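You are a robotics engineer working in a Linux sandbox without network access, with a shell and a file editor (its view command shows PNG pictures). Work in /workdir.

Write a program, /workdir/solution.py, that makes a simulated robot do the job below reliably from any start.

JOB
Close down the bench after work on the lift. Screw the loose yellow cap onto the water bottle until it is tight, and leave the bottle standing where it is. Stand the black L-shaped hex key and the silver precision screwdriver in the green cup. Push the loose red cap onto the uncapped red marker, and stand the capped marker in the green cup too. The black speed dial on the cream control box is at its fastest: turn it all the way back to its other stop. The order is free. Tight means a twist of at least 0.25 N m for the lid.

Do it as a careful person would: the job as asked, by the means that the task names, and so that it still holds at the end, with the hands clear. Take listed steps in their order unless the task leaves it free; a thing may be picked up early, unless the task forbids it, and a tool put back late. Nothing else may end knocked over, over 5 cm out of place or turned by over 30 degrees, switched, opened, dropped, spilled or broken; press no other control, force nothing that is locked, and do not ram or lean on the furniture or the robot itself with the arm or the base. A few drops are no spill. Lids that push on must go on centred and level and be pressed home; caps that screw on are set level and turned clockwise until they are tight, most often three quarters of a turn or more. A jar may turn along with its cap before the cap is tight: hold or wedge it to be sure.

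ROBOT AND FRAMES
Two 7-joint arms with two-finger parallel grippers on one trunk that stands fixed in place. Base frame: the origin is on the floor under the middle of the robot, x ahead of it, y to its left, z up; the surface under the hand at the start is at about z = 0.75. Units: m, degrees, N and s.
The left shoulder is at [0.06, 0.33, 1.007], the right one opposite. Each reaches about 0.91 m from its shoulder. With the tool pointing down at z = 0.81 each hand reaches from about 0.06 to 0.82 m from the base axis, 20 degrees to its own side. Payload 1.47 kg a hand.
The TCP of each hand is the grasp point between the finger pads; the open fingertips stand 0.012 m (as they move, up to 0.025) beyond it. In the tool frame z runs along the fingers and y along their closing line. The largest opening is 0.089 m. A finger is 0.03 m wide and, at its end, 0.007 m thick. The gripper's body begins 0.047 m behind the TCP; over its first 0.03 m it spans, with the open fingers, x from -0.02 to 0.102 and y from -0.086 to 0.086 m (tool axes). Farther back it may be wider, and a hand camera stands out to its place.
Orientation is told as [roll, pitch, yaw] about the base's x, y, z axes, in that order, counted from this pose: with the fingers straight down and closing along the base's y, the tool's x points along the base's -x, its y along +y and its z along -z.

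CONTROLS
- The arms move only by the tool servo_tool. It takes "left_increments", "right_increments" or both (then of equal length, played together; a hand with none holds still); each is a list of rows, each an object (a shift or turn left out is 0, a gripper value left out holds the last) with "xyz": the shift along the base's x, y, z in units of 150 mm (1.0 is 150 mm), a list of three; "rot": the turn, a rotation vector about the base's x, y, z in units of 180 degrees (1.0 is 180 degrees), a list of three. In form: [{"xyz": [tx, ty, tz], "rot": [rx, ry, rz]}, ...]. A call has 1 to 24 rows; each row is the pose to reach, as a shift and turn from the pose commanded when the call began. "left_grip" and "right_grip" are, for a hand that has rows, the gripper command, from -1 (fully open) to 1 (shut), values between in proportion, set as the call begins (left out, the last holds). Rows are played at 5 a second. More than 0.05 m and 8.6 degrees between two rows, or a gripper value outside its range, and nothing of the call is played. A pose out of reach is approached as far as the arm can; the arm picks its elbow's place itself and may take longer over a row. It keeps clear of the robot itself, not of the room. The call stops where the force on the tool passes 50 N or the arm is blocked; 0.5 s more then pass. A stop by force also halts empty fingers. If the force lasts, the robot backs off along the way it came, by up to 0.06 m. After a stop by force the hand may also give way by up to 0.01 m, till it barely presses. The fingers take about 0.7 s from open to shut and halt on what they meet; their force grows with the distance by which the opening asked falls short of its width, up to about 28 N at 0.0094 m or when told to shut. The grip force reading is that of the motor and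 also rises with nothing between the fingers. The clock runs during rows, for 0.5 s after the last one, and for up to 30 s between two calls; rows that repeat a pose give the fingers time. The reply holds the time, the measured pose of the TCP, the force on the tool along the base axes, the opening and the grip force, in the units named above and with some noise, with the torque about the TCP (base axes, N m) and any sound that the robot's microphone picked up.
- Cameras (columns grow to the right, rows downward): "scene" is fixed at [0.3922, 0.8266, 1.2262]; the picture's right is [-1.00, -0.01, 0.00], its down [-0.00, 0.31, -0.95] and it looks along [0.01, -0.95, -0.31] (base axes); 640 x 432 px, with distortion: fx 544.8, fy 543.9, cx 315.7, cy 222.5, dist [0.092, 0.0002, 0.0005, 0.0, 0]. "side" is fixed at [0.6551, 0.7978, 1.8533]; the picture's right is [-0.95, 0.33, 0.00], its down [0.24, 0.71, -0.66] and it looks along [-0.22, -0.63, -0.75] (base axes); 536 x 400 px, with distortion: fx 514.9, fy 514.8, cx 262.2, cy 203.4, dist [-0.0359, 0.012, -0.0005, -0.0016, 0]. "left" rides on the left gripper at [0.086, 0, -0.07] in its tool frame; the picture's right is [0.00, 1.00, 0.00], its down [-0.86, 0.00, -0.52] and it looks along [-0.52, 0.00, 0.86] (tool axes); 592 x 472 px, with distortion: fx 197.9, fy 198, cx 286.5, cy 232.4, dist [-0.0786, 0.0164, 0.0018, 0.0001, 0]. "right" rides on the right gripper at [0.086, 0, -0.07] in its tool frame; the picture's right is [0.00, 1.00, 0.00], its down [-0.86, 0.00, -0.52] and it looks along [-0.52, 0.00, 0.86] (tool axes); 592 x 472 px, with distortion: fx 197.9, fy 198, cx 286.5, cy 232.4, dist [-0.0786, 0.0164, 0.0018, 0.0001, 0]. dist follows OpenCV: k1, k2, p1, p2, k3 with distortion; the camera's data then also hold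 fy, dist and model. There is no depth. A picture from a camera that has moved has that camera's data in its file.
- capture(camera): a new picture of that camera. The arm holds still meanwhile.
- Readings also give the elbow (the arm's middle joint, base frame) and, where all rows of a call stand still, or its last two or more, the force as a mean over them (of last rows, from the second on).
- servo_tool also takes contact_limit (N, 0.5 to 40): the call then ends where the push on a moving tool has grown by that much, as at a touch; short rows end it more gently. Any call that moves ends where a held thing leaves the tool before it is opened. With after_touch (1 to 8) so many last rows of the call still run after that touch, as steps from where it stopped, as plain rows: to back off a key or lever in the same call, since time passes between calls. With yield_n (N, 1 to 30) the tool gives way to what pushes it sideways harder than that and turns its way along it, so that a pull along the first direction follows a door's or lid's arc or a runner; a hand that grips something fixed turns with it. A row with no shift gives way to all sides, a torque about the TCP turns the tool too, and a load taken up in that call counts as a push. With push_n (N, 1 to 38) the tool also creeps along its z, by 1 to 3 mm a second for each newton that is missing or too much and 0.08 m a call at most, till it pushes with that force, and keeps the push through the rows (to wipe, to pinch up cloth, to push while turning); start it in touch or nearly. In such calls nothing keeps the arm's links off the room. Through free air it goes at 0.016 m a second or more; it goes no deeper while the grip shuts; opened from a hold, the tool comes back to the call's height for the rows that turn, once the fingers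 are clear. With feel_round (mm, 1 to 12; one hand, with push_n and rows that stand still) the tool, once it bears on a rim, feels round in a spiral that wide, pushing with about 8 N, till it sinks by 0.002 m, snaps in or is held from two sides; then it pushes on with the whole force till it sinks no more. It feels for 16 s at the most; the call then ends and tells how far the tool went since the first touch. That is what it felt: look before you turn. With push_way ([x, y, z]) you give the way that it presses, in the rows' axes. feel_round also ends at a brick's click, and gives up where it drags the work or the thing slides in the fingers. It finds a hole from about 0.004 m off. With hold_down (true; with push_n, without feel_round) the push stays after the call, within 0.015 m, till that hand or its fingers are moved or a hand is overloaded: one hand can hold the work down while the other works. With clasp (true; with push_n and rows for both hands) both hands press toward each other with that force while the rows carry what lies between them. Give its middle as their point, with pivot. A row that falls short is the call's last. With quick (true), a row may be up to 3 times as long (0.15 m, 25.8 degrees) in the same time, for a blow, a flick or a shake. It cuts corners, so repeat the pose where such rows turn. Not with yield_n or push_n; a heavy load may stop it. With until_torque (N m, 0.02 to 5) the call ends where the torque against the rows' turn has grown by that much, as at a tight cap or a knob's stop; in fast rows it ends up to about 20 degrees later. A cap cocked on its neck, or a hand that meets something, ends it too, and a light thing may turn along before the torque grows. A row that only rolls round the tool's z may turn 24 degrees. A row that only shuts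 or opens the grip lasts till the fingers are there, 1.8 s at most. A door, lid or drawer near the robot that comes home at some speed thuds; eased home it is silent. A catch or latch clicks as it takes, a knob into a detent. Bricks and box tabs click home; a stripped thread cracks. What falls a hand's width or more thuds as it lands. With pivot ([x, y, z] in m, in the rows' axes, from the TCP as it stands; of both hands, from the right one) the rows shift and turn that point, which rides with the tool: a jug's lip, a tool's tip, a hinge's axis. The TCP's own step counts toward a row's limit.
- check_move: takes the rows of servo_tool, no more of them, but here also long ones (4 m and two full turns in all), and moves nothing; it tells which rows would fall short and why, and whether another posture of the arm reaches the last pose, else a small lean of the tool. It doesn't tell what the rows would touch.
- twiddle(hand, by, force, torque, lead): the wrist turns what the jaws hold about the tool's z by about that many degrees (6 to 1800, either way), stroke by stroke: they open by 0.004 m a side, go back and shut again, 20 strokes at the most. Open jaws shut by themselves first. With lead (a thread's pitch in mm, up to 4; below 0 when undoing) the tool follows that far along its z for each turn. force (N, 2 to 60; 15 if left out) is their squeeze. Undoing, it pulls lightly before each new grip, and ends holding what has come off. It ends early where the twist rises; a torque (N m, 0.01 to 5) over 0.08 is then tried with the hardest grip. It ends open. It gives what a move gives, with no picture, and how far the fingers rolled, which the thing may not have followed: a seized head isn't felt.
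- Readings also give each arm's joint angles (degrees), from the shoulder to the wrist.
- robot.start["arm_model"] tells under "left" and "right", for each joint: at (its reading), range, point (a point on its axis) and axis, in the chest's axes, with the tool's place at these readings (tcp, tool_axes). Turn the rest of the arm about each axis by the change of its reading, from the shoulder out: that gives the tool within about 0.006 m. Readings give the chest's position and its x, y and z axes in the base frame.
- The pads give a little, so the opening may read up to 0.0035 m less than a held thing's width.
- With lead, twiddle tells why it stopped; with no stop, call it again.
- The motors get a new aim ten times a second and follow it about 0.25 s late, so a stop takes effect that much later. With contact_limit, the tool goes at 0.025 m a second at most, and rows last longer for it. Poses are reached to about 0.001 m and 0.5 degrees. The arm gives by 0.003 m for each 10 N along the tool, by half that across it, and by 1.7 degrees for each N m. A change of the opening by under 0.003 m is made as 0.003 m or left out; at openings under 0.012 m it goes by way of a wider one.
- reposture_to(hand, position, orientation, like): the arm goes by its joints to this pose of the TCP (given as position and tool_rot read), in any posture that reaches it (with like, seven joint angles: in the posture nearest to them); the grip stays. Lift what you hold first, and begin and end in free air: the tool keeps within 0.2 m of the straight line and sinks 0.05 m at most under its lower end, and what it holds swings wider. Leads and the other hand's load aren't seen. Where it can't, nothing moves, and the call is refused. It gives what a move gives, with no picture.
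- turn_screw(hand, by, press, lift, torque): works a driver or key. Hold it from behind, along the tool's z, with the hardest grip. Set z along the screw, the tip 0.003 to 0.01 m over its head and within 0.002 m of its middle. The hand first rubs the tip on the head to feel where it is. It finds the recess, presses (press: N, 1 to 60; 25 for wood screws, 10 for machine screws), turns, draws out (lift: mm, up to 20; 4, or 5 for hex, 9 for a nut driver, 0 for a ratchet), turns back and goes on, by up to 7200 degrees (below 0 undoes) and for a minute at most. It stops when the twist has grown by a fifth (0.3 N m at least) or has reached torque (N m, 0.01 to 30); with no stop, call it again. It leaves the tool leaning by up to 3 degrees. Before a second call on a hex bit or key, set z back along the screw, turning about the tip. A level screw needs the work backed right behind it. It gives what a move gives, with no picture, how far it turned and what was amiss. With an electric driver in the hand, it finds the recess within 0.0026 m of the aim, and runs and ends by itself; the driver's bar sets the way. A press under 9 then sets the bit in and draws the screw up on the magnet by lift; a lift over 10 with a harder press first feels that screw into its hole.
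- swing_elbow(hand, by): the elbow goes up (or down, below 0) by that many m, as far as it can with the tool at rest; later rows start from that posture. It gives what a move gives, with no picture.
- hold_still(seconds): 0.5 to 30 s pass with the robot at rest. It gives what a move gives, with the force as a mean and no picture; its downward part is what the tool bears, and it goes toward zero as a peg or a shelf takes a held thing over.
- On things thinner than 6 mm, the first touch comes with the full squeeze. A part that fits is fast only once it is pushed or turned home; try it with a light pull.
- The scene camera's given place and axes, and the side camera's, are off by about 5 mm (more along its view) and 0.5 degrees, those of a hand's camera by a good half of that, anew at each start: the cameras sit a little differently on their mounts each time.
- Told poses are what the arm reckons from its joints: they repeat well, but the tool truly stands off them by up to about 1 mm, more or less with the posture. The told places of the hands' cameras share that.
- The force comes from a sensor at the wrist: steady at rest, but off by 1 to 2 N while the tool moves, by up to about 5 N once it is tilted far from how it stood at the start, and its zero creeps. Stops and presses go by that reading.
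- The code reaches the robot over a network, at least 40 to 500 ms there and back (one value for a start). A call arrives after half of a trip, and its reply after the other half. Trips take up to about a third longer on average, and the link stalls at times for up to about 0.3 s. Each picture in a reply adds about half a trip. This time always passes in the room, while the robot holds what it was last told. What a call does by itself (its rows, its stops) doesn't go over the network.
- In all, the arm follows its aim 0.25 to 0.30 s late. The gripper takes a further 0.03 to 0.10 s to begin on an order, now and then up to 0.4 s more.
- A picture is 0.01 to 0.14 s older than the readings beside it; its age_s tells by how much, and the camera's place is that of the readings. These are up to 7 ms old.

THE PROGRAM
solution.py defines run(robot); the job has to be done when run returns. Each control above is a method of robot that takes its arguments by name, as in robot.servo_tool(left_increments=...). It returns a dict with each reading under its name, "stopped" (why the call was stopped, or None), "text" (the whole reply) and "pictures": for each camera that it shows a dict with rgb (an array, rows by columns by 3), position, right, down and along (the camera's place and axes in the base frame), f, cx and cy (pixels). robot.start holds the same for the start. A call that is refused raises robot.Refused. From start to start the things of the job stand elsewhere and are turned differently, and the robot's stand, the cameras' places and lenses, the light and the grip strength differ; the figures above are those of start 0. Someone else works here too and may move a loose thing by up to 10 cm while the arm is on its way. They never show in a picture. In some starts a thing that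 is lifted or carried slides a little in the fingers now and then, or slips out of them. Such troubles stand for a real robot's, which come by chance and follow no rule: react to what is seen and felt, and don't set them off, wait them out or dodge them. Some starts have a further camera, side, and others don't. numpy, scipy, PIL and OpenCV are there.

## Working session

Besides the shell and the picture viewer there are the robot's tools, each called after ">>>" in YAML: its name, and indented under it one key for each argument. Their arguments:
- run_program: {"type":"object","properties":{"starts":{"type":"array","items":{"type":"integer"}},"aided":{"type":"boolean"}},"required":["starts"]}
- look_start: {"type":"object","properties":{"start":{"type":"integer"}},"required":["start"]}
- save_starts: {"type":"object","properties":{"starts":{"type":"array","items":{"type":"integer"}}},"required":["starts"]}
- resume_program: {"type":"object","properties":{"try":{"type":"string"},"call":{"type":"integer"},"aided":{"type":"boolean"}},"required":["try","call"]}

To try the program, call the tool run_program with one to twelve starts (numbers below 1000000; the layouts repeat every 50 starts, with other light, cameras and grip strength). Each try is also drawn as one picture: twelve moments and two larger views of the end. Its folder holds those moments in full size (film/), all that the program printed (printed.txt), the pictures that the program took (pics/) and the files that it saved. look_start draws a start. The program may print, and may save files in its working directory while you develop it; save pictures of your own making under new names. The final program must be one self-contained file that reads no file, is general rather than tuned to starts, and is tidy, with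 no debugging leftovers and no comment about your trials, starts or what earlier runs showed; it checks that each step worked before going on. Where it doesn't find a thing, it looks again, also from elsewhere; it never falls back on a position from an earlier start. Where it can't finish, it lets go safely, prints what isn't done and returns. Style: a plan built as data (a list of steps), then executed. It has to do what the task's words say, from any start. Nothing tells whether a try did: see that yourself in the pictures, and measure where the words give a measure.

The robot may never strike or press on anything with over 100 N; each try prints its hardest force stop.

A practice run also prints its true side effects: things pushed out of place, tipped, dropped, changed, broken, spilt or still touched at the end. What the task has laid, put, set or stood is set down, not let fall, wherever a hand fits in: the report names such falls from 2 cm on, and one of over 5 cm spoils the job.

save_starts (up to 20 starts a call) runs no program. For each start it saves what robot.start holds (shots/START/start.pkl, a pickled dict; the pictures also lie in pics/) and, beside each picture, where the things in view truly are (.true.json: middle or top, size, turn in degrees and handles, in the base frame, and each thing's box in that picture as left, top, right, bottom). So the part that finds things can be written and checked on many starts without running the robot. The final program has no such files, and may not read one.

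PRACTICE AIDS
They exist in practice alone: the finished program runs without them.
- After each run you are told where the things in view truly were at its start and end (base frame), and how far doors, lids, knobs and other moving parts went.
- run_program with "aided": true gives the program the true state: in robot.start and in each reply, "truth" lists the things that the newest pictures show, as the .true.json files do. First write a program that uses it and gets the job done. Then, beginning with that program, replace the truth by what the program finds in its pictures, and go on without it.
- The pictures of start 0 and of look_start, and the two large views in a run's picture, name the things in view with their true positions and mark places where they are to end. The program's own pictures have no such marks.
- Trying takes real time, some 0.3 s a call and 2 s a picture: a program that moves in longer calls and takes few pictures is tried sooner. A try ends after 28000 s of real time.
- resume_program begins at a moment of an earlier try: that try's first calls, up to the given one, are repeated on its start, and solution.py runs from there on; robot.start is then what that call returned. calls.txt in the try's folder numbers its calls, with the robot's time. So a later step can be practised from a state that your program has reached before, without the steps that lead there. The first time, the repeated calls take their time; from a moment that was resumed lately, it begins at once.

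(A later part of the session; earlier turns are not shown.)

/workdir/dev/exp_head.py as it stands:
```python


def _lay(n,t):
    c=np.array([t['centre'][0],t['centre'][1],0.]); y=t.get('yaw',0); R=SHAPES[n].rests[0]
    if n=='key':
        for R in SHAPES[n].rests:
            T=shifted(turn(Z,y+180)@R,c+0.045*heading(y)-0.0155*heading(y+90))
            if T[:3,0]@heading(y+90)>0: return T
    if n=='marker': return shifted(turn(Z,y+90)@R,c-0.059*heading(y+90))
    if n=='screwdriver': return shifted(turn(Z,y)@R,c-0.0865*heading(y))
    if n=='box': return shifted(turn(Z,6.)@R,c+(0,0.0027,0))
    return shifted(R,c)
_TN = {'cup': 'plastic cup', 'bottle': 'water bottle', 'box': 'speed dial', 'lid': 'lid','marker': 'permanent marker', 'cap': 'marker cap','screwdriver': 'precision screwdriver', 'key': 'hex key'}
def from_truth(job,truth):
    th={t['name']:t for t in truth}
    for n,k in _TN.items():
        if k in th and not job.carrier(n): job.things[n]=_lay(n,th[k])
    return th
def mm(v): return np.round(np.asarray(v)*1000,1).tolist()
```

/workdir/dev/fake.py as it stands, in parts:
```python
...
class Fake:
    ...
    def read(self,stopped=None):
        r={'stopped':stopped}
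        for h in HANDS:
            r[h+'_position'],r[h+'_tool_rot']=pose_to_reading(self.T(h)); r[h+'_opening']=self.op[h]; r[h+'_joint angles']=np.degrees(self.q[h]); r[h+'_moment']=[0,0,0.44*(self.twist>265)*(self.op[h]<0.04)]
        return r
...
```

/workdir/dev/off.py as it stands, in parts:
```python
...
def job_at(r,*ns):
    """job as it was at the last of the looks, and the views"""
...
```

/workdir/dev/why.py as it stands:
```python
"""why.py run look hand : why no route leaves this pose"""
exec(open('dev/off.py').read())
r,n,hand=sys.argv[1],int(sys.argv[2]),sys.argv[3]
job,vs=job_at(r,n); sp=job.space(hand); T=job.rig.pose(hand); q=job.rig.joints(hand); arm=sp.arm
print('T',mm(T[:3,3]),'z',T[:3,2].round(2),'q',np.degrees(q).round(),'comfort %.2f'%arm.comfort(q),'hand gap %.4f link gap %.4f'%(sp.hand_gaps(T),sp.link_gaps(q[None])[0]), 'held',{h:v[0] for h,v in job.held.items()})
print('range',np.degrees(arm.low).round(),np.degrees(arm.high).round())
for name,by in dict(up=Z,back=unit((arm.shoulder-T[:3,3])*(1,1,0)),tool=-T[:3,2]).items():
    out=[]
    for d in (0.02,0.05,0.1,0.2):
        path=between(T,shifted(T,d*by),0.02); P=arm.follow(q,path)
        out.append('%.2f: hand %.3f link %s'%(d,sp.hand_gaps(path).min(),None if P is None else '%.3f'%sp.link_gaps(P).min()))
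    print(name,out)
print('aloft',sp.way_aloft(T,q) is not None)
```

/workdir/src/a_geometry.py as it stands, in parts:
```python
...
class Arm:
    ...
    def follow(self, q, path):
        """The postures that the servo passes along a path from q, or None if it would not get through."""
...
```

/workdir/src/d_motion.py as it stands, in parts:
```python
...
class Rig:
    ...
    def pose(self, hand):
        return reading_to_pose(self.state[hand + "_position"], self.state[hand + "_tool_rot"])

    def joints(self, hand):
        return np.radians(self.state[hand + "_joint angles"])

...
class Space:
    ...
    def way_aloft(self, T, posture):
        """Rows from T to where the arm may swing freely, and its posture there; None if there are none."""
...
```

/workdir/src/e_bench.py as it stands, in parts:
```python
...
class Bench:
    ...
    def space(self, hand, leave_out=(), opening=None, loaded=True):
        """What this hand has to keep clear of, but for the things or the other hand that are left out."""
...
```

```bash
cd /workdir; W=200 dev/L 033_start69 "stand_in_cup key" 60; cat src/a_geometry.py
```

```text
 81  162 stand_in_cup key
 81  162  take key
 86  162  NO ROUTE left 5
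 86  162  take key
 91  162  NO ROUTE left 5
 94  162  NO ROUTE left 3
 94  162  NO ROUTE right 5
 94  162  survey
 95  162  NO ROUTE left 1
 99  219  NO ROUTE left 1
129  276  TROUBLE found no way to pick up the key
129  276 recover
129  276  let_go
129  276 stand_in_cup key
129  276  take key
133  295  close_in left key
134  295  refit key at [465,125,753] err [0.3,0.3,0.8] dyaw 0.4
137  299  refit key at [465,125,753] err [-0.2,0.1,0.8] dyaw 0.3
141  306  . l 8 rows {push_n: 3,push_way: [-0,-0,-1]} -> [471.7,164.3,778.4] op 12.8 F [-2.3,-1,2.4] M [0.09,-0.03,0.09] 
142  307  . l 1 rows {left_grip: 1.0} -> [472,164.3,778.3] op 6.4 F [0,-1.4,2.1] M [0.13,-0.11,0.09] 
143  309  aim_over_cup left
150  322  load key match 0.92 at [610,213,928] err [-1,0.6,-0.4] tilt 19/71 grip [-23.6,-0.6,14.3] [0.78,0.01,0.62]
150  322  refit cup at [615,194,800] err [0.1,-0.4,0] tilt 0/0
153  332  . l 14 rows {cl: 2.0} -> [613.6,191.9,851.9] op 6.4 F [-0.1,1.4,0.8] M [-0.22,0.04,-0.07] ST11 the force  []
156  335  check_in_cup key left
162  347  refit cup at [615,194,800] err [0.4,-0.1,0] tilt 0/0
162  347  in cup key sure 0.40 at [613,208,803] err [4.3,2,1.1] tilt 28/76
162  347 stand_in_cup screwdriver
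162  347  take screwdriver
169  371  close_in right screwdriver
170  371  refit screwdriver at [427,-281,758] err [-2,-0.4,-0.5] dyaw -0.1
173  375  refit screwdriver at [428,-281,758] err [-0.6,-0.1,-0.5] dyaw -0.4
176  380  . r 1 rows {right_grip: 1.0} -> [408,-260.6,781.5] op 16.5 F [-0.9,-0.1,-1.2] M [-0.09,-0.18,0.06] 
177  382  aim_over_cup right
184  395  load screwdriver match 0.64 at [614,204,966] err [-0.3,1.7,6.3] tilt 12/78 grip [64.4,-1.3,91.8] [-0.73,0.01,-0.68]
184  395  refit cup at [615,193,800] err [-0.1,-0.7,0] tilt 0/0
195  411  load screwdriver match 0.64 at [622,203,958] err [0.6,-0.2,4.9] tilt 11/77 grip [64.3,-1.5,93.5] [-0.71,0.02,-0.7]
195  411  refit cup at [615,193,800] err [-0,-0.9,0] tilt 0/0
198  421  . r 14 rows {cl: 2.0} -> [620.3,188.3,870.4] op 15.9 F [-0.1,0.2,0.7] M [0.02,-0.06,-0.02] ST11 the forc  []
201  425  check_in_cup screwdriver right
206  436  refit cup at [616,194,800] err [0.3,-0.6,0] tilt 0/0
206  436  in cup screwdriver sure 0.57 at [628,213,840] err [3.5,7.8,3.6] tilt 5/72
206  436  in cup key sure 0.43 at [614,196,802] err [5.6,-15.2,0.9] tilt 28/72
206  436 cap_marker
206  436  take marker
208  441  close_in right marker
209  441  refit marker at [500,49,759] err [1.2,-0.8,0] dyaw -0.2
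212  445  refit marker at [500,49,759] err [1.1,-0.6,0] dyaw -0.2
215  450  . r 1 rows {right_grip: 1.0} -> [482.1,49.2,779.3] op 17.7 F [-0.7,-0.3,-0.4] M [0.05,-0.12,0.01] 
216  452  take cap
223  464  close_in left cap
224  464  refit cap at [420,211,773] err [0.2,-0.1,0] tilt 0/0
227  468  refit cap at [420,212,773] err [0.1,0.6,0] tilt 0/0
230  473  . l 1 rows {left_grip: 1.0} -> [420.2,212,797.8] op 18.3 F [-0.6,-0.3,-0.2] M [0.03,-0.07,-0.01] 
240  493  load marker match 0.81 at [496,91,896] err [-0.4,1.5,0.2] dyaw -160.5 grip [-43,-0.9,10.3] [0.98,0.01,0.22]
240  493  load cap match 0.92 at [515,200,912] err [-1.6,0.6,-0.7] dyaw -27.4 grip [-1.3,0,48.4] [0.07,0,-1]
240  493  cap in marker frame [-1,2.8,148] [0.085,0.027,0.996]
243  495  cap in marker frame [0.3,0.9,125] [-0,-0.001,1]
246  497  cap in marker frame [0.5,-0.4,125.6] [-0,-0.001,1]
247  498  push_cap right left
"""Closes down the bench: caps the bottle and the marker, fills the cup, turns the dial back."""
import copy
import itertools
from dataclasses import dataclass

import cv2
import numpy as np
from scipy import ndimage
from scipy.linalg import block_diag
from scipy.optimize import least_squares
from scipy.spatial import cKDTree
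from scipy.spatial.transform import Rotation

HANDS = ("left", "right")
OTHER = {"left": "right", "right": "left"}
SIDE = {"left": 1.0, "right": -1.0}
X, Y, Z = np.eye(3)
TABLE = 0.75
FULL_OPEN = 0.089


class Trouble(Exception):
    """A step did not work; the plan may try it again."""


# ---------------------------------------------------------------- poses (4 x 4, often stacked)

def unit(v):
    v = np.asarray(v, float)
    return v / np.maximum(np.linalg.norm(v, axis=-1, keepdims=True), 1e-12)


def heading(degrees):
    a = np.radians(degrees)
    return np.stack([np.cos(a), np.sin(a), np.zeros_like(a)], -1)


def bearing(v):
    return np.degrees(np.arctan2(v[..., 1], v[..., 0]))


def pose(position=(0.0, 0.0, 0.0), rotation=np.eye(3)):
    position, rotation = np.asarray(position, float), np.asarray(rotation, float)
    T = np.zeros(np.broadcast_shapes(position.shape[:-1], rotation.shape[:-2]) + (4, 4))
    T[..., :3, :3], T[..., :3, 3], T[..., 3, 3] = rotation, position, 1.0
    return T


def turn(axis, degrees):
    vector = np.radians(np.asarray(degrees, float))[..., None] * np.asarray(axis, float)
    return pose(rotation=Rotation.from_rotvec(vector.reshape(-1, 3)).as_matrix().reshape(vector.shape + (3,)))


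def frame(origin, z, x):
    """The pose at origin with its z axis along z and its x axis as near to x as can be."""
    z, x = np.broadcast_arrays(unit(z), np.asarray(x, float))
    y = unit(np.cross(z, x))
    return pose(origin, np.stack([np.cross(y, z), y, z], -1))


def shifted(T, by):
    return pose(by) @ T


def turned(T, point, axis, degrees):
    return pose(point) @ turn(axis, degrees) @ pose(-np.asarray(point)) @ T


def apply(T, points):
    return np.asarray(points, float) @ np.swapaxes(T[..., :3, :3], -1, -2) + T[..., None, :3, 3]


def at(T, point):
    return T[..., :3, :3] @ np.asarray(point, float) + T[..., :3, 3]


def difference(A, B):
    """The shift and the rotation vector that lead from pose A to pose B."""
    spin = B[..., :3, :3] @ np.swapaxes(A[..., :3, :3], -1, -2)
    return B[..., :3, 3] - A[..., :3, 3], Rotation.from_matrix(spin).as_rotvec()


def between(A, B, step=0.04, angle=7.5):
    """Evenly spaced poses from A (left out) to B."""
    shift, spin = difference(A, B)
    n = int(max(1, np.ceil(np.linalg.norm(shift) / step), np.ceil(np.degrees(np.linalg.norm(spin)) / angle)))
    part = np.arange(1, n + 1)[:, None] / n
    return pose(A[:3, 3] + part * shift, Rotation.from_rotvec(part * spin).as_matrix() @ A[:3, :3])


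FINGERS_DOWN = np.diag([-1.0, 1.0, -1.0])


def reading_to_pose(position, angles):
    return pose(position, Rotation.from_euler("xyz", angles, degrees=True).as_matrix() @ FINGERS_DOWN)


def pose_to_reading(T):
    angles = Rotation.from_matrix(T[:3, :3] @ FINGERS_DOWN).as_euler("xyz", degrees=True)
    return T[:3, 3].tolist(), angles.tolist()


def tool(position, camera_side, lean=0.0):
    """A tool pose with its camera toward that bearing and its fingers leaning that far toward it."""
    return pose(position) @ turn(Z, camera_side) @ turn(Y, -np.asarray(lean, float)) @ frame([0, 0, 0], -Z, X)


# ---------------------------------------------------------------- the robot's shape and reach

def fingertip(opening):
    """How far the fingertips stand beyond the TCP; the linkage swings them out as it shuts."""
    return np.sqrt(0.055 ** 2 - (opening / 2 - 0.009) ** 2) - 0.0299


def finger_corners(opening):
    return np.array([(x, s * (opening / 2 + y), fingertip(opening))
                     for x in (-0.015, 0.015) for s in (-1, 1) for y in (0.0, 0.007)])


def gripper_spheres(opening):
    """Spheres (x, y, z, radius) in the tool frame that fill the hand."""
    tip, half = fingertip(opening), opening / 2
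    spheres = [(0.088, 0, -0.078, 0.023), (0.06, 0, -0.105, 0.013), (-0.048, 0, -0.105, 0.024),
               (0, 0, -0.069, 0.025), (0, 0, -0.165, 0.047), (0, 0, -0.205, 0.045), (0, 0, -0.247, 0.05)]
    for s in (-1, 1):
        for x in (-0.011, 0.0, 0.011):
            spheres += [(x, s * (half + 0.0035), tip - 0.004, 0.0045), (x, s * (half + 0.005), tip - 0.016, 0.006),
                        (x, s * (half + 0.006), tip - 0.03, 0.007)]
        spheres += [(0, s * (half + 0.006), tip - 0.046, 0.013), (0, s * (half + 0.029), tip - 0.063, 0.012),
                    (0, s * (half / 2 + 0.036), tip / 2 - 0.076, 0.012), (0, s * 0.03, -0.069, 0.025),
                    (0, s * 0.02, -0.095, 0.034), (0, s * 0.011, -0.127, 0.04)]
    return np.array(spheres)


def moved_spheres(T, spheres):
    centres = apply(T, spheres[:, :3])
    return np.concatenate([centres, np.broadcast_to(spheres[:, 3:], centres.shape[:-1] + (1,))], -1)


# Spheres that fill the right arm with all joints at zero: the carrying joint, the place from the shoulder, the radius.
ARM_SPHERES = np.array([
    (4, -0.025, 0.03, 0.635, 0.048), (4, -0.025, -0.01, 0.635, 0.048), (4, -0.025, -0.052, 0.635, 0.048),
    (4, -0.025, -0.058, 0.585, 0.042), (4, -0.025, -0.052, 0.535, 0.042), (4, -0.025, -0.012, 0.495, 0.049),
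    (3, -0.025, 0.0, 0.45, 0.054), (3, -0.025, -0.008, 0.4, 0.057), (3, -0.015, -0.055, 0.36, 0.054),
    (3, 0.02, -0.075, 0.325, 0.054), (3, 0.052, -0.078, 0.293, 0.056), (2, 0.052, -0.03, 0.293, 0.055),
    (2, 0.052, 0.02, 0.293, 0.055), (2, 0.025, 0.02, 0.245, 0.056), (2, 0.0, 0.0, 0.2, 0.058),
    (1, 0.0, 0.03, 0.15, 0.058), (1, 0.0, 0.08, 0.1, 0.058), (1, 0.0, 0.08, 0.04, 0.06)])


class Arm:
    """Kinematics of one arm; joint vectors are in radians and come in stacks."""

    def __init__(self, start, hand):
        model = start["arm_model"][hand]
        chest = np.array(start["chest position"])
        self.zero = np.radians(model["at"])
        self.low, self.high = np.radians(model["range"]).T
        self.points = np.array(model["point"]) + chest
        self.axes = unit(model["axis"])
        self.cross = np.array([np.cross(np.eye(3), axis) for axis in self.axes])
        self.tcp = frame(np.array(model["tcp"]) + chest, model["tool_axes"][2], model["tool_axes"][0])
        self.shoulder = self.points[0]
        self.roll = np.sign(self.axes[6] @ self.tcp[:3, 2])         # which way the last joint turns the tool
        self.carriers = ARM_SPHERES[:, 0].astype(int)
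        self.flesh = np.linalg.inv(self.motions(np.zeros((1, 7)))[0, self.carriers]) @ pose(
            self.shoulder + ARM_SPHERES[:, 1:4] * (1, -SIDE[hand], 1))

    def motions(self, q):
        """How the link after each joint has moved from where it was at the start."""
        R, t = np.broadcast_to(np.eye(3), (len(q), 3, 3)), np.zeros((len(q), 3))
        turns, shifts = [], []
        for point, K, angle in zip(self.points, self.cross, (q - self.zero).T[..., None, None]):
            moved = R @ point + t
            R = R @ (np.eye(3) + np.sin(angle) * K + (1 - np.cos(angle)) * (K @ K))
            t = moved - R @ point
            turns.append(R)
            shifts.append(t)
        return np.swapaxes(pose(shifts, turns), 0, 1)

    def forward(self, q):
        """The tool poses, and a point on and the direction of each joint's axis."""
        links = self.motions(q)
        points, axes = (np.einsum("njab,jb->nja", links[..., :3, :3], v) for v in (self.points, self.axes))
        return links[:, -1] @ self.tcp, points + links[..., :3, 3], axes

    def approach(self, q, goals, rounds):
        """Least-norm steps toward the goals, as the servo takes them; also gives what is left."""
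        for k in range(rounds + 1):
            T, points, axes = self.forward(q)
            shift, spin = difference(T, goals)
            error = np.hstack([shift, 0.3 * spin])
            if k < rounds:
                J = np.concatenate([np.cross(axes, T[:, None, :3, 3] - points), 0.3 * axes], 2)
                gram = np.swapaxes(J, 1, 2) @ J + 2e-4 * np.eye(6)
                step = (J @ np.linalg.solve(gram, error[..., None]))[..., 0]
                q = q + step * np.minimum(1.0, 0.35 / np.maximum(np.abs(step).max(1, keepdims=True), 1e-9))
        return q, np.linalg.norm(error, axis=1)

    def solve(self, goals):
        """Elbow-up postures for the goals, and how comfortable they are (below zero: not usable)."""
        wrist = goals[:, :3, 3] - 0.25 * goals[:, :3, 2] - self.shoulder
        q = np.tile(np.radians([0.0, 0, 0, 110, 0, 70, 0]), (len(goals), 1))
        q[:, 0] = np.arctan2(wrist[:, 1], wrist[:, 0]) * self.axes[0, 2]
        for _ in range(3):
            T, _, axes = self.forward(q)
            x, want = T[:, :3, 0], goals[:, :3, 0]
            q[:, 6] += np.arctan2(np.sum(np.cross(x, want) * axes[:, 6], 1), np.sum(x * want, 1))
            q, error = self.approach(q, goals, 6)
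        q[:, 6] = (q[:, 6] + np.pi) % (2 * np.pi) - np.pi
        return q, np.where(error < 0.001, self.comfort(q), -1.0)

    def comfort(self, q):
        """The least angle left to a joint's end, or to an elbow or wrist that is straight or folded up."""
        low = np.maximum(self.low + np.radians(5), np.radians([-180, -180, -180, 32, -180, 8, -180]))
        high = np.minimum(self.high - np.radians(5), np.radians([180, 180, 180, 160, 180, 140, 180]))
        return np.minimum(q - low, high - q).min(-1)

    def follow(self, q, path):
        """The postures that the servo passes along a path from q, or None if it would not get through."""
        postures, q = [], q[None]
        for goal in path:
            q, error = self.approach(q, goal[None], 2)
            if error[0] > 0.001:
                q, error = self.approach(q, goal[None], 6)
            if error[0] > 0.002 or np.minimum(q - self.low, self.high - q).min() < np.radians(3):
                return None
            postures.append(q[0])
        return np.array(postures)

    def link_spheres(self, q):
        """Spheres round the wrist, the forearm and the upper arm."""
        spheres = (self.motions(q)[:, self.carriers] @ self.flesh)[..., 3]
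        spheres[..., 3] = ARM_SPHERES[:, 4]
        return spheres
```

```bash
cd /workdir; awk '$1>=74 && $1<=133' runs/033_start69/log.txt | cut -c1-220; grep -c "short by" runs/03[23]_*/log.txt | grep -v ":0"; grep -h "short by" runs/03[23]_*/log.txt | grep -v "check" | wc -l; ls runs/033_start69/*.pkl | tr '\n' ' '; sed -n 75,100p runs/033_start69/calls.txt | cut -c1-150
```

```text
 77   159    . l 21 rows {'until_torque': 0.3} -> [789.2, 49.3, 835.1] op 10.4 F [-0.5, -0.1, 2.6] M [-0.25, 0.07, -0.12] None click []
 81   162  refit box at [792.0, 45.0, 804.0] err [0.2, -1.9, -0.0] head 5.8 dialyaw 0.0
 81   162  dial True 35.0
 81   162 stand_in_cup key
 81   162  take key
 82   162     . check left hand would fall short: row 4, 5, 6, 7, 8, 9, 10 (row 4: joint 4 at its end (1 is at the shoulder); short by 0.031 m and 0.0 d
 83   162     . check left hand would fall short: row 4, 5, 6, 7, 8, 9, 10 (row 4: joint 4 at its end (1 is at the shoulder); short by 0.031 m and 0.0 d
 84   162     . check left hand would fall short: row 4, 5, 6, 7, 8, 9, 10 (row 4: joint 4 at its end (1 is at the shoulder); short by 0.031 m and 0.0 d
 85   162     . check left hand would fall short: row 4, 5, 6, 7, 8, 9, 10 (row 4: joint 4 at its end (1 is at the shoulder); short by 0.031 m and 0.0 d
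 86   162     . check left hand would fall short: row 4, 5, 6, 7, 8, 9, 10 (row 4: joint 4 at its end (1 is at the shoulder); short by 0.031 m and 0.0 d
 86   162   NO ROUTE left 5
 86   162   take key
 87   162      . check left hand would fall short: row 4, 5, 6, 7, 8, 9, 10 (row 4: joint 4 at its end (1 is at the shoulder); short by 0.031 m and 0.0 d
 88   162      . check left hand would fall short: row 4, 5, 6, 7, 8, 9, 10 (row 4: joint 4 at its end (1 is at the shoulder); short by 0.031 m and 0.0 d
 89   162      . check left hand would fall short: row 4, 5, 6, 7, 8, 9, 10 (row 4: joint 4 at its end (1 is at the shoulder); short by 0.031 m and 0.0 d
 90   162      . check left hand would fall short: row 4, 5, 6, 7, 8, 9, 10 (row 4: joint 4 at its end (1 is at the shoulder); short by 0.031 m and 0.0 d
 91   162      . check left hand would fall short: row 4, 5, 6, 7, 8, 9, 10 (row 4: joint 4 at its end (1 is at the shoulder); short by 0.031 m and 0.0 d
 91   162    NO ROUTE left 5
 92   162      . check left hand would fall short: row 4, 5, 6, 7, 8, 9, 10 (row 4: joint 4 at its end (1 is at the shoulder); short by 0.031 m and 0.0 d
 93   162      . check left hand would fall short: row 4, 5, 6, 7, 8, 9, 10 (row 4: joint 4 at its end (1 is at the shoulder); short by 0.031 m and 0.0 d
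 94   162      . check left hand would fall short: row 4, 5, 6, 7, 8, 9, 10 (row 4: joint 4 at its end (1 is at the shoulder); short by 0.031 m and 0.0 d
 94   162    NO ROUTE left 3
 94   162    NO ROUTE right 5
 94   162    survey
 95   162       . check left hand would fall short: row 4, 5, 6, 7, 8, 9, 10 (row 4: joint 4 at its end (1 is at the shoulder); short by 0.031 m and 0.0 d
 95   162     NO ROUTE left 1
 99   219       . check left hand would fall short: row 4, 5, 6, 7, 8, 9, 10 (row 4: joint 4 at its end (1 is at the shoulder); short by 0.031 m and 0.0 d
 99   219     NO ROUTE left 1
105   238       . repost l None [-3.0, -0.0, 2.0, -0.0, 1.0, -0.0, -1.0]
129   276      found cup at [615.0, 194.0, 800.0] err [-0.0, -0.0, 0.0] tilt 0/0
129   276      found box at [792.0, 45.0, 804.0] err [0.2, -1.9, -0.0] head 5.8 dialyaw 0.0
129   276      found marker at [499.0, 50.0, 759.0] err [0.2, 0.3, 0.0] dyaw -0.4
129   276      found cap at [420.0, 212.0, 773.0] err [0.0, 0.8, 0.0] tilt 0/0
129   276      found screwdriver at [426.0, -281.0, 758.0] err [-2.7, -0.4, -0.5] dyaw -0.3
129   276      found key None (true [0.465, 0.125, 0.752])
129   276      found closed bottle at [526.0, -95.0, 856.0] err [0.4, 2.0, 0.5] tilt 0/0
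129   276      clutter 4654 top [[1.12, 0.85], [0.52, 0.84], [0.49, 0.82], [0.36, 0.69], [0.35, 0.14], [0.35, -0.52], [0.35, -0.62], [1.0, -0.62], [1.17, -0.54], [1.2, -0.5], [1.2, 0.14]]
129   276    TROUBLE found no way to pick up the key
129   276 recover
129   276  let_go
129   276 stand_in_cup key
129   276  take key
133   295   close_in left key
runs/033_start66/log.txt:11
runs/033_start69/log.txt:15
11
runs/033_start69/clutter.pkl runs/033_start69/s000.pkl runs/033_start69/s004.pkl runs/033_start69/s008.pkl runs/033_start69/s011.pkl runs/033_start69/s014.pkl runs/033_start69/s019.pkl runs/033_start69/s022.pkl runs/033_start69/s032.pkl runs/033_start69/s034.pkl runs/033_start69/s040.pkl runs/033_start69/s041.pkl runs/033_start69/s043.pkl runs/033_start69/s044.pkl runs/033_start69/s048.pkl runs/033_start69/s049.pkl runs/033_start69/s052.pkl runs/033_start69/s053.pkl runs/033_start69/s073.pkl runs/033_start69/s081.pkl runs/033_start69/s098.pkl runs/033_start69/s102.pkl runs/033_start69/s108.pkl runs/033_start69/s111.pkl runs/033_start69/s114.pkl runs/033_start69/s117.pkl runs/033_start69/s120.pkl runs/033_start69/s123.pkl runs/033_start69/s126.pkl runs/033_start69/s129.pkl runs/033_start69/s134.pkl runs/033_start69/s137.pkl runs/033_start69/s146.pkl runs/033_start69/s150.pkl runs/033_start69/s154.pkl runs/033_start69/s162.pkl runs/033_start69/s170.pkl runs/033_start69/s173.pkl runs/033_start69/s181.pkl runs/033_start69/s184.pkl runs/033_start69/s189.pkl runs/033_start69/s195.pkl runs/033_start69/s199.pkl runs/033_start69/s206.pkl runs/033_start69/s209.pkl runs/033_start69/s212.pkl runs/033_start69/s224.pkl runs/033_start69/s227.pkl runs/033_start69/s239.pkl runs/033_start69/s240.pkl runs/033_start69/s242.pkl runs/033_start69/s243.pkl runs/033_start69/s245.pkl runs/033_start69/s246.pkl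 runs/033_start69/s251.pkl runs/033_start69/s252.pkl runs/033_start69/s262.pkl runs/033_start69/s268.pkl runs/033_start69/s273.pkl runs/033_start69/s281.pkl runs/033_start69/s900.pkl 75 152.9 s servo_tool
76 153.9 s servo_tool
77 158.8 s servo_tool
78 159.8 s servo_tool
79 161.2 s servo_tool
80 162.3 s servo_tool
81 162.4 s capture
82 172.2 s check_move
83 174.0 s check_move
84 175.7 s check_move
85 177.4 s check_move
86 179.2 s check_move
87 187.1 s check_move
88 188.9 s check_move
89 190.8 s check_move
90 192.5 s check_move
91 194.4 s check_move
92 200.4 s check_move
93 201.9 s check_move
94 203.3 s check_move
95 214.4 s check_move
96 215.5 s check_move
97 218.9 s servo_tool
98 219.0 s capture
99 221.9 s check_move
100 223.1 s check_move
```

```bash
cd /workdir; python dev/why.py 033_start69 81 left; grep -m1 "check left" runs/033_start69/log.txt; cat dev/off.py; cat > dev/t5.py <<'E'
exec(open('dev/off.py').read())
job,vs=job_at('033_start69',81); hand='left'
sp=job.space(hand); T=job.rig.pose(hand); q=job.rig.joints(hand); arm=sp.arm
p,_=sp.way_aloft(T,q)
P=arm.follow(q,p)
for a,b in zip(p,P): print(mm(a[:3,3]),a[:3,2].round(2),np.degrees(b).round(), 'wrist dist %.3f'%np.linalg.norm(a[:3,3]-0.25*a[:3,2]-arm.shoulder))
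E
python dev/t5.py
```

```text
T [788.1, 50.7, 875.3] z [ 0.44  0.35 -0.82] q [ 39.  82. -71.  20.  39.  74.  81.] comfort -0.21 hand gap 0.0372 link gap 0.0400 held {}
range [-175. -116. -175.   -3. -175.  -95. -175.] [175. 118. 175. 181. 175. 178. 175.]
up ['0.02: hand 0.040 link 0.040', '0.05: hand 0.040 link None', '0.10: hand 0.040 link None', '0.20: hand 0.040 link None']
back ['0.02: hand 0.040 link None', '0.05: hand 0.040 link None', '0.10: hand 0.040 link None', '0.20: hand 0.010 link None']
tool ['0.02: hand 0.040 link 0.040', '0.05: hand 0.040 link 0.040', '0.10: hand 0.040 link 0.040', '0.20: hand 0.040 link None']
aloft True
 82   162     . check left hand would fall short: row 4, 5, 6, 7, 8, 9, 10 (row 4: joint 4 at its end (1 is at the shoulder); short by 0.031 m and 0.0 d
"""Offline: rebuild the job and its views from the pickles of a dev run."""
import sys,pickle,json,glob,time
exec(''.join(open(f).read() for f in sorted(glob.glob('src/[a-z]_*.py'))))
exec(open('dev/exp_head.py').read())
def load(f): return pickle.load(open(f,'rb'))
S0=load('shots/0/start.pkl')
def rundir(r): return 'runs/'+r
def job_at(r,*ns):
    """job as it was at the last of the looks, and the views"""
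    ds=[load(rundir(r)+'/s%03d.pkl'%n) for n in ns]; d=ds[-1]
    class R: start={**S0,**d['state']}
    job=Job(R); job.__dict__.update(d['job']); job.rig.state.update(d['state'])
    job.truth={}
    for x in ds: job.truth.update(x['truth'])
    def st(s):
        if len(s)==5: return s
        h,pic,T,p=s; return (h,pic,T,p[:7],p[7:]) if h=='left' else (h,pic,T,p[7:14],p[:7]+p[14:])
    return job,[job.view(*st(x['stance'])) for x in ds]
def centre(name,T):
    if name=='box': return at(T,(0,-0.0027,0.054))
    if name=='capped marker': return at(T,(0,0,0.059))
    if name=='screwdriver': return at(T,(0,0,0.0865))
    if 'bottle' in name or name=='neck': return at(T,(0,0,0.1065))
    return at(T,SHAPES[name].middle)
_TN.update({'capped marker':'permanent marker','closed bottle':'water bottle','neck':'water bottle'})
def err(job,name,T):
    t=job.truth.get(_TN[name]); return None if t is None or T is None else mm(centre(name,T)-t['centre'])
def cue_image(v):
    m=v.cues(); im=np.zeros(v.rgb.shape,np.float32)
    for k,c in(('steel',(110,110,110)),('pale',(145,145,145)),('red',(0,0,255)),('yellow',(0,255,255)),('green',(0,200,0)),('blue',(255,60,0))): im+=m[k][...,None]*np.array(c)
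    im[v.backed==0]=im[v.backed==0]*0.7+(60,50,0); im[v.seen==0]=im[v.seen==0]*0.5+(80,0,80); return im.clip(0,255).astype(np.uint8)
def tile(v,items,size=380,cue=False,focus=0,pad=25):
    """crop round items[focus] with all items=(name,T) drawn"""
    im=cue_image(v) if cue else v.rgb[...,::-1].astype(np.uint8)
    p=v.project(apply(items[focus][1],SHAPES[items[focus][0]].outline)); p=np.clip(p,0,v.rgb.shape[1::-1]); c=(p.min(0)+p.max(0))/2; s=np.ptp(p,axis=0).max()+2*pad; k=size/s
    M=np.array([[k,0,size/2-k*c[0]],[0,k,size/2-k*c[1]]]); im=cv2.warpAffine(im,M,(size,size),flags=cv2.INTER_CUBIC)
    for j,(n,T) in enumerate(items):
        for piece in pieces_of(n,T):
            if v.depth(piece).min()>0.01:
                q=v.project(piece)@M[:,:2].T+M[:,2]; cv2.polylines(im,[cv2.convexHull(np.round(np.clip(q,-4000,4000)*16).astype(np.int32))],True,[(255,0,255),(255,255,0),(0,255,0)][j%3],1,cv2.LINE_AA,4)
    return im
def sheet(ims,n=4,out='dev/m.png'):
    ims=list(ims)
    while len(ims)%n: ims.append(ims[0]*0)
    cv2.imwrite(out,np.vstack([np.hstack(ims[k:k+n]) for k in range(0,len(ims),n)]))
def truth_of(i):
    th={}
    for f in glob.glob(f'shots/{i}/pics/*.true.json'):
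        for t in json.load(open(f))['things']: th[t['name']]=t
    return th
def looks_of(d): return sorted(int(f[-7:-4]) for f in glob.glob(d+'/s*.pkl'))
[788.1, 50.7, 875.3] [ 0.44  0.35 -0.82] [ 39.  83. -71.  20.  39.  74.  81.] wrist dist 0.723
[788.1, 50.7, 895.3] [ 0.44  0.35 -0.82] [ 40.  80. -69.  22.  37.  74.  80.] wrist dist 0.725
[765.9, 59.2, 927.1] [ 0.44  0.35 -0.82] [ 55.  75. -78.  47.  44.  69.  71.] wrist dist 0.707
[743.8, 67.7, 959.0] [ 0.44  0.35 -0.82] [ 63.  71. -80.  58.  44.  68.  67.] wrist dist 0.691
[721.6, 76.2, 990.8] [ 0.44  0.35 -0.82] [ 68.  67. -83.  66.  42.  68.  64.] wrist dist 0.676
[699.4, 84.7, 1022.6] [ 0.44  0.35 -0.82] [ 73.  64. -86.  71.  41.  69.  62.] wrist dist 0.664
[677.3, 93.2, 1054.5] [ 0.44  0.35 -0.82] [ 78.  61. -89.  75.  39.  70.  61.] wrist dist 0.654
[655.1, 101.7, 1086.3] [ 0.44  0.35 -0.82] [ 82.  58. -93.  78.  37.  72.  59.] wrist dist 0.646
[633.0, 110.2, 1118.2] [ 0.44  0.35 -0.82] [ 86.  55. -97.  80.  35.  75.  58.] wrist dist 0.640
[610.8, 118.7, 1150.0] [ 0.44  0.35 -0.82] [  89.   53. -101.   81.   33.   77.   57.] wrist dist 0.637
```

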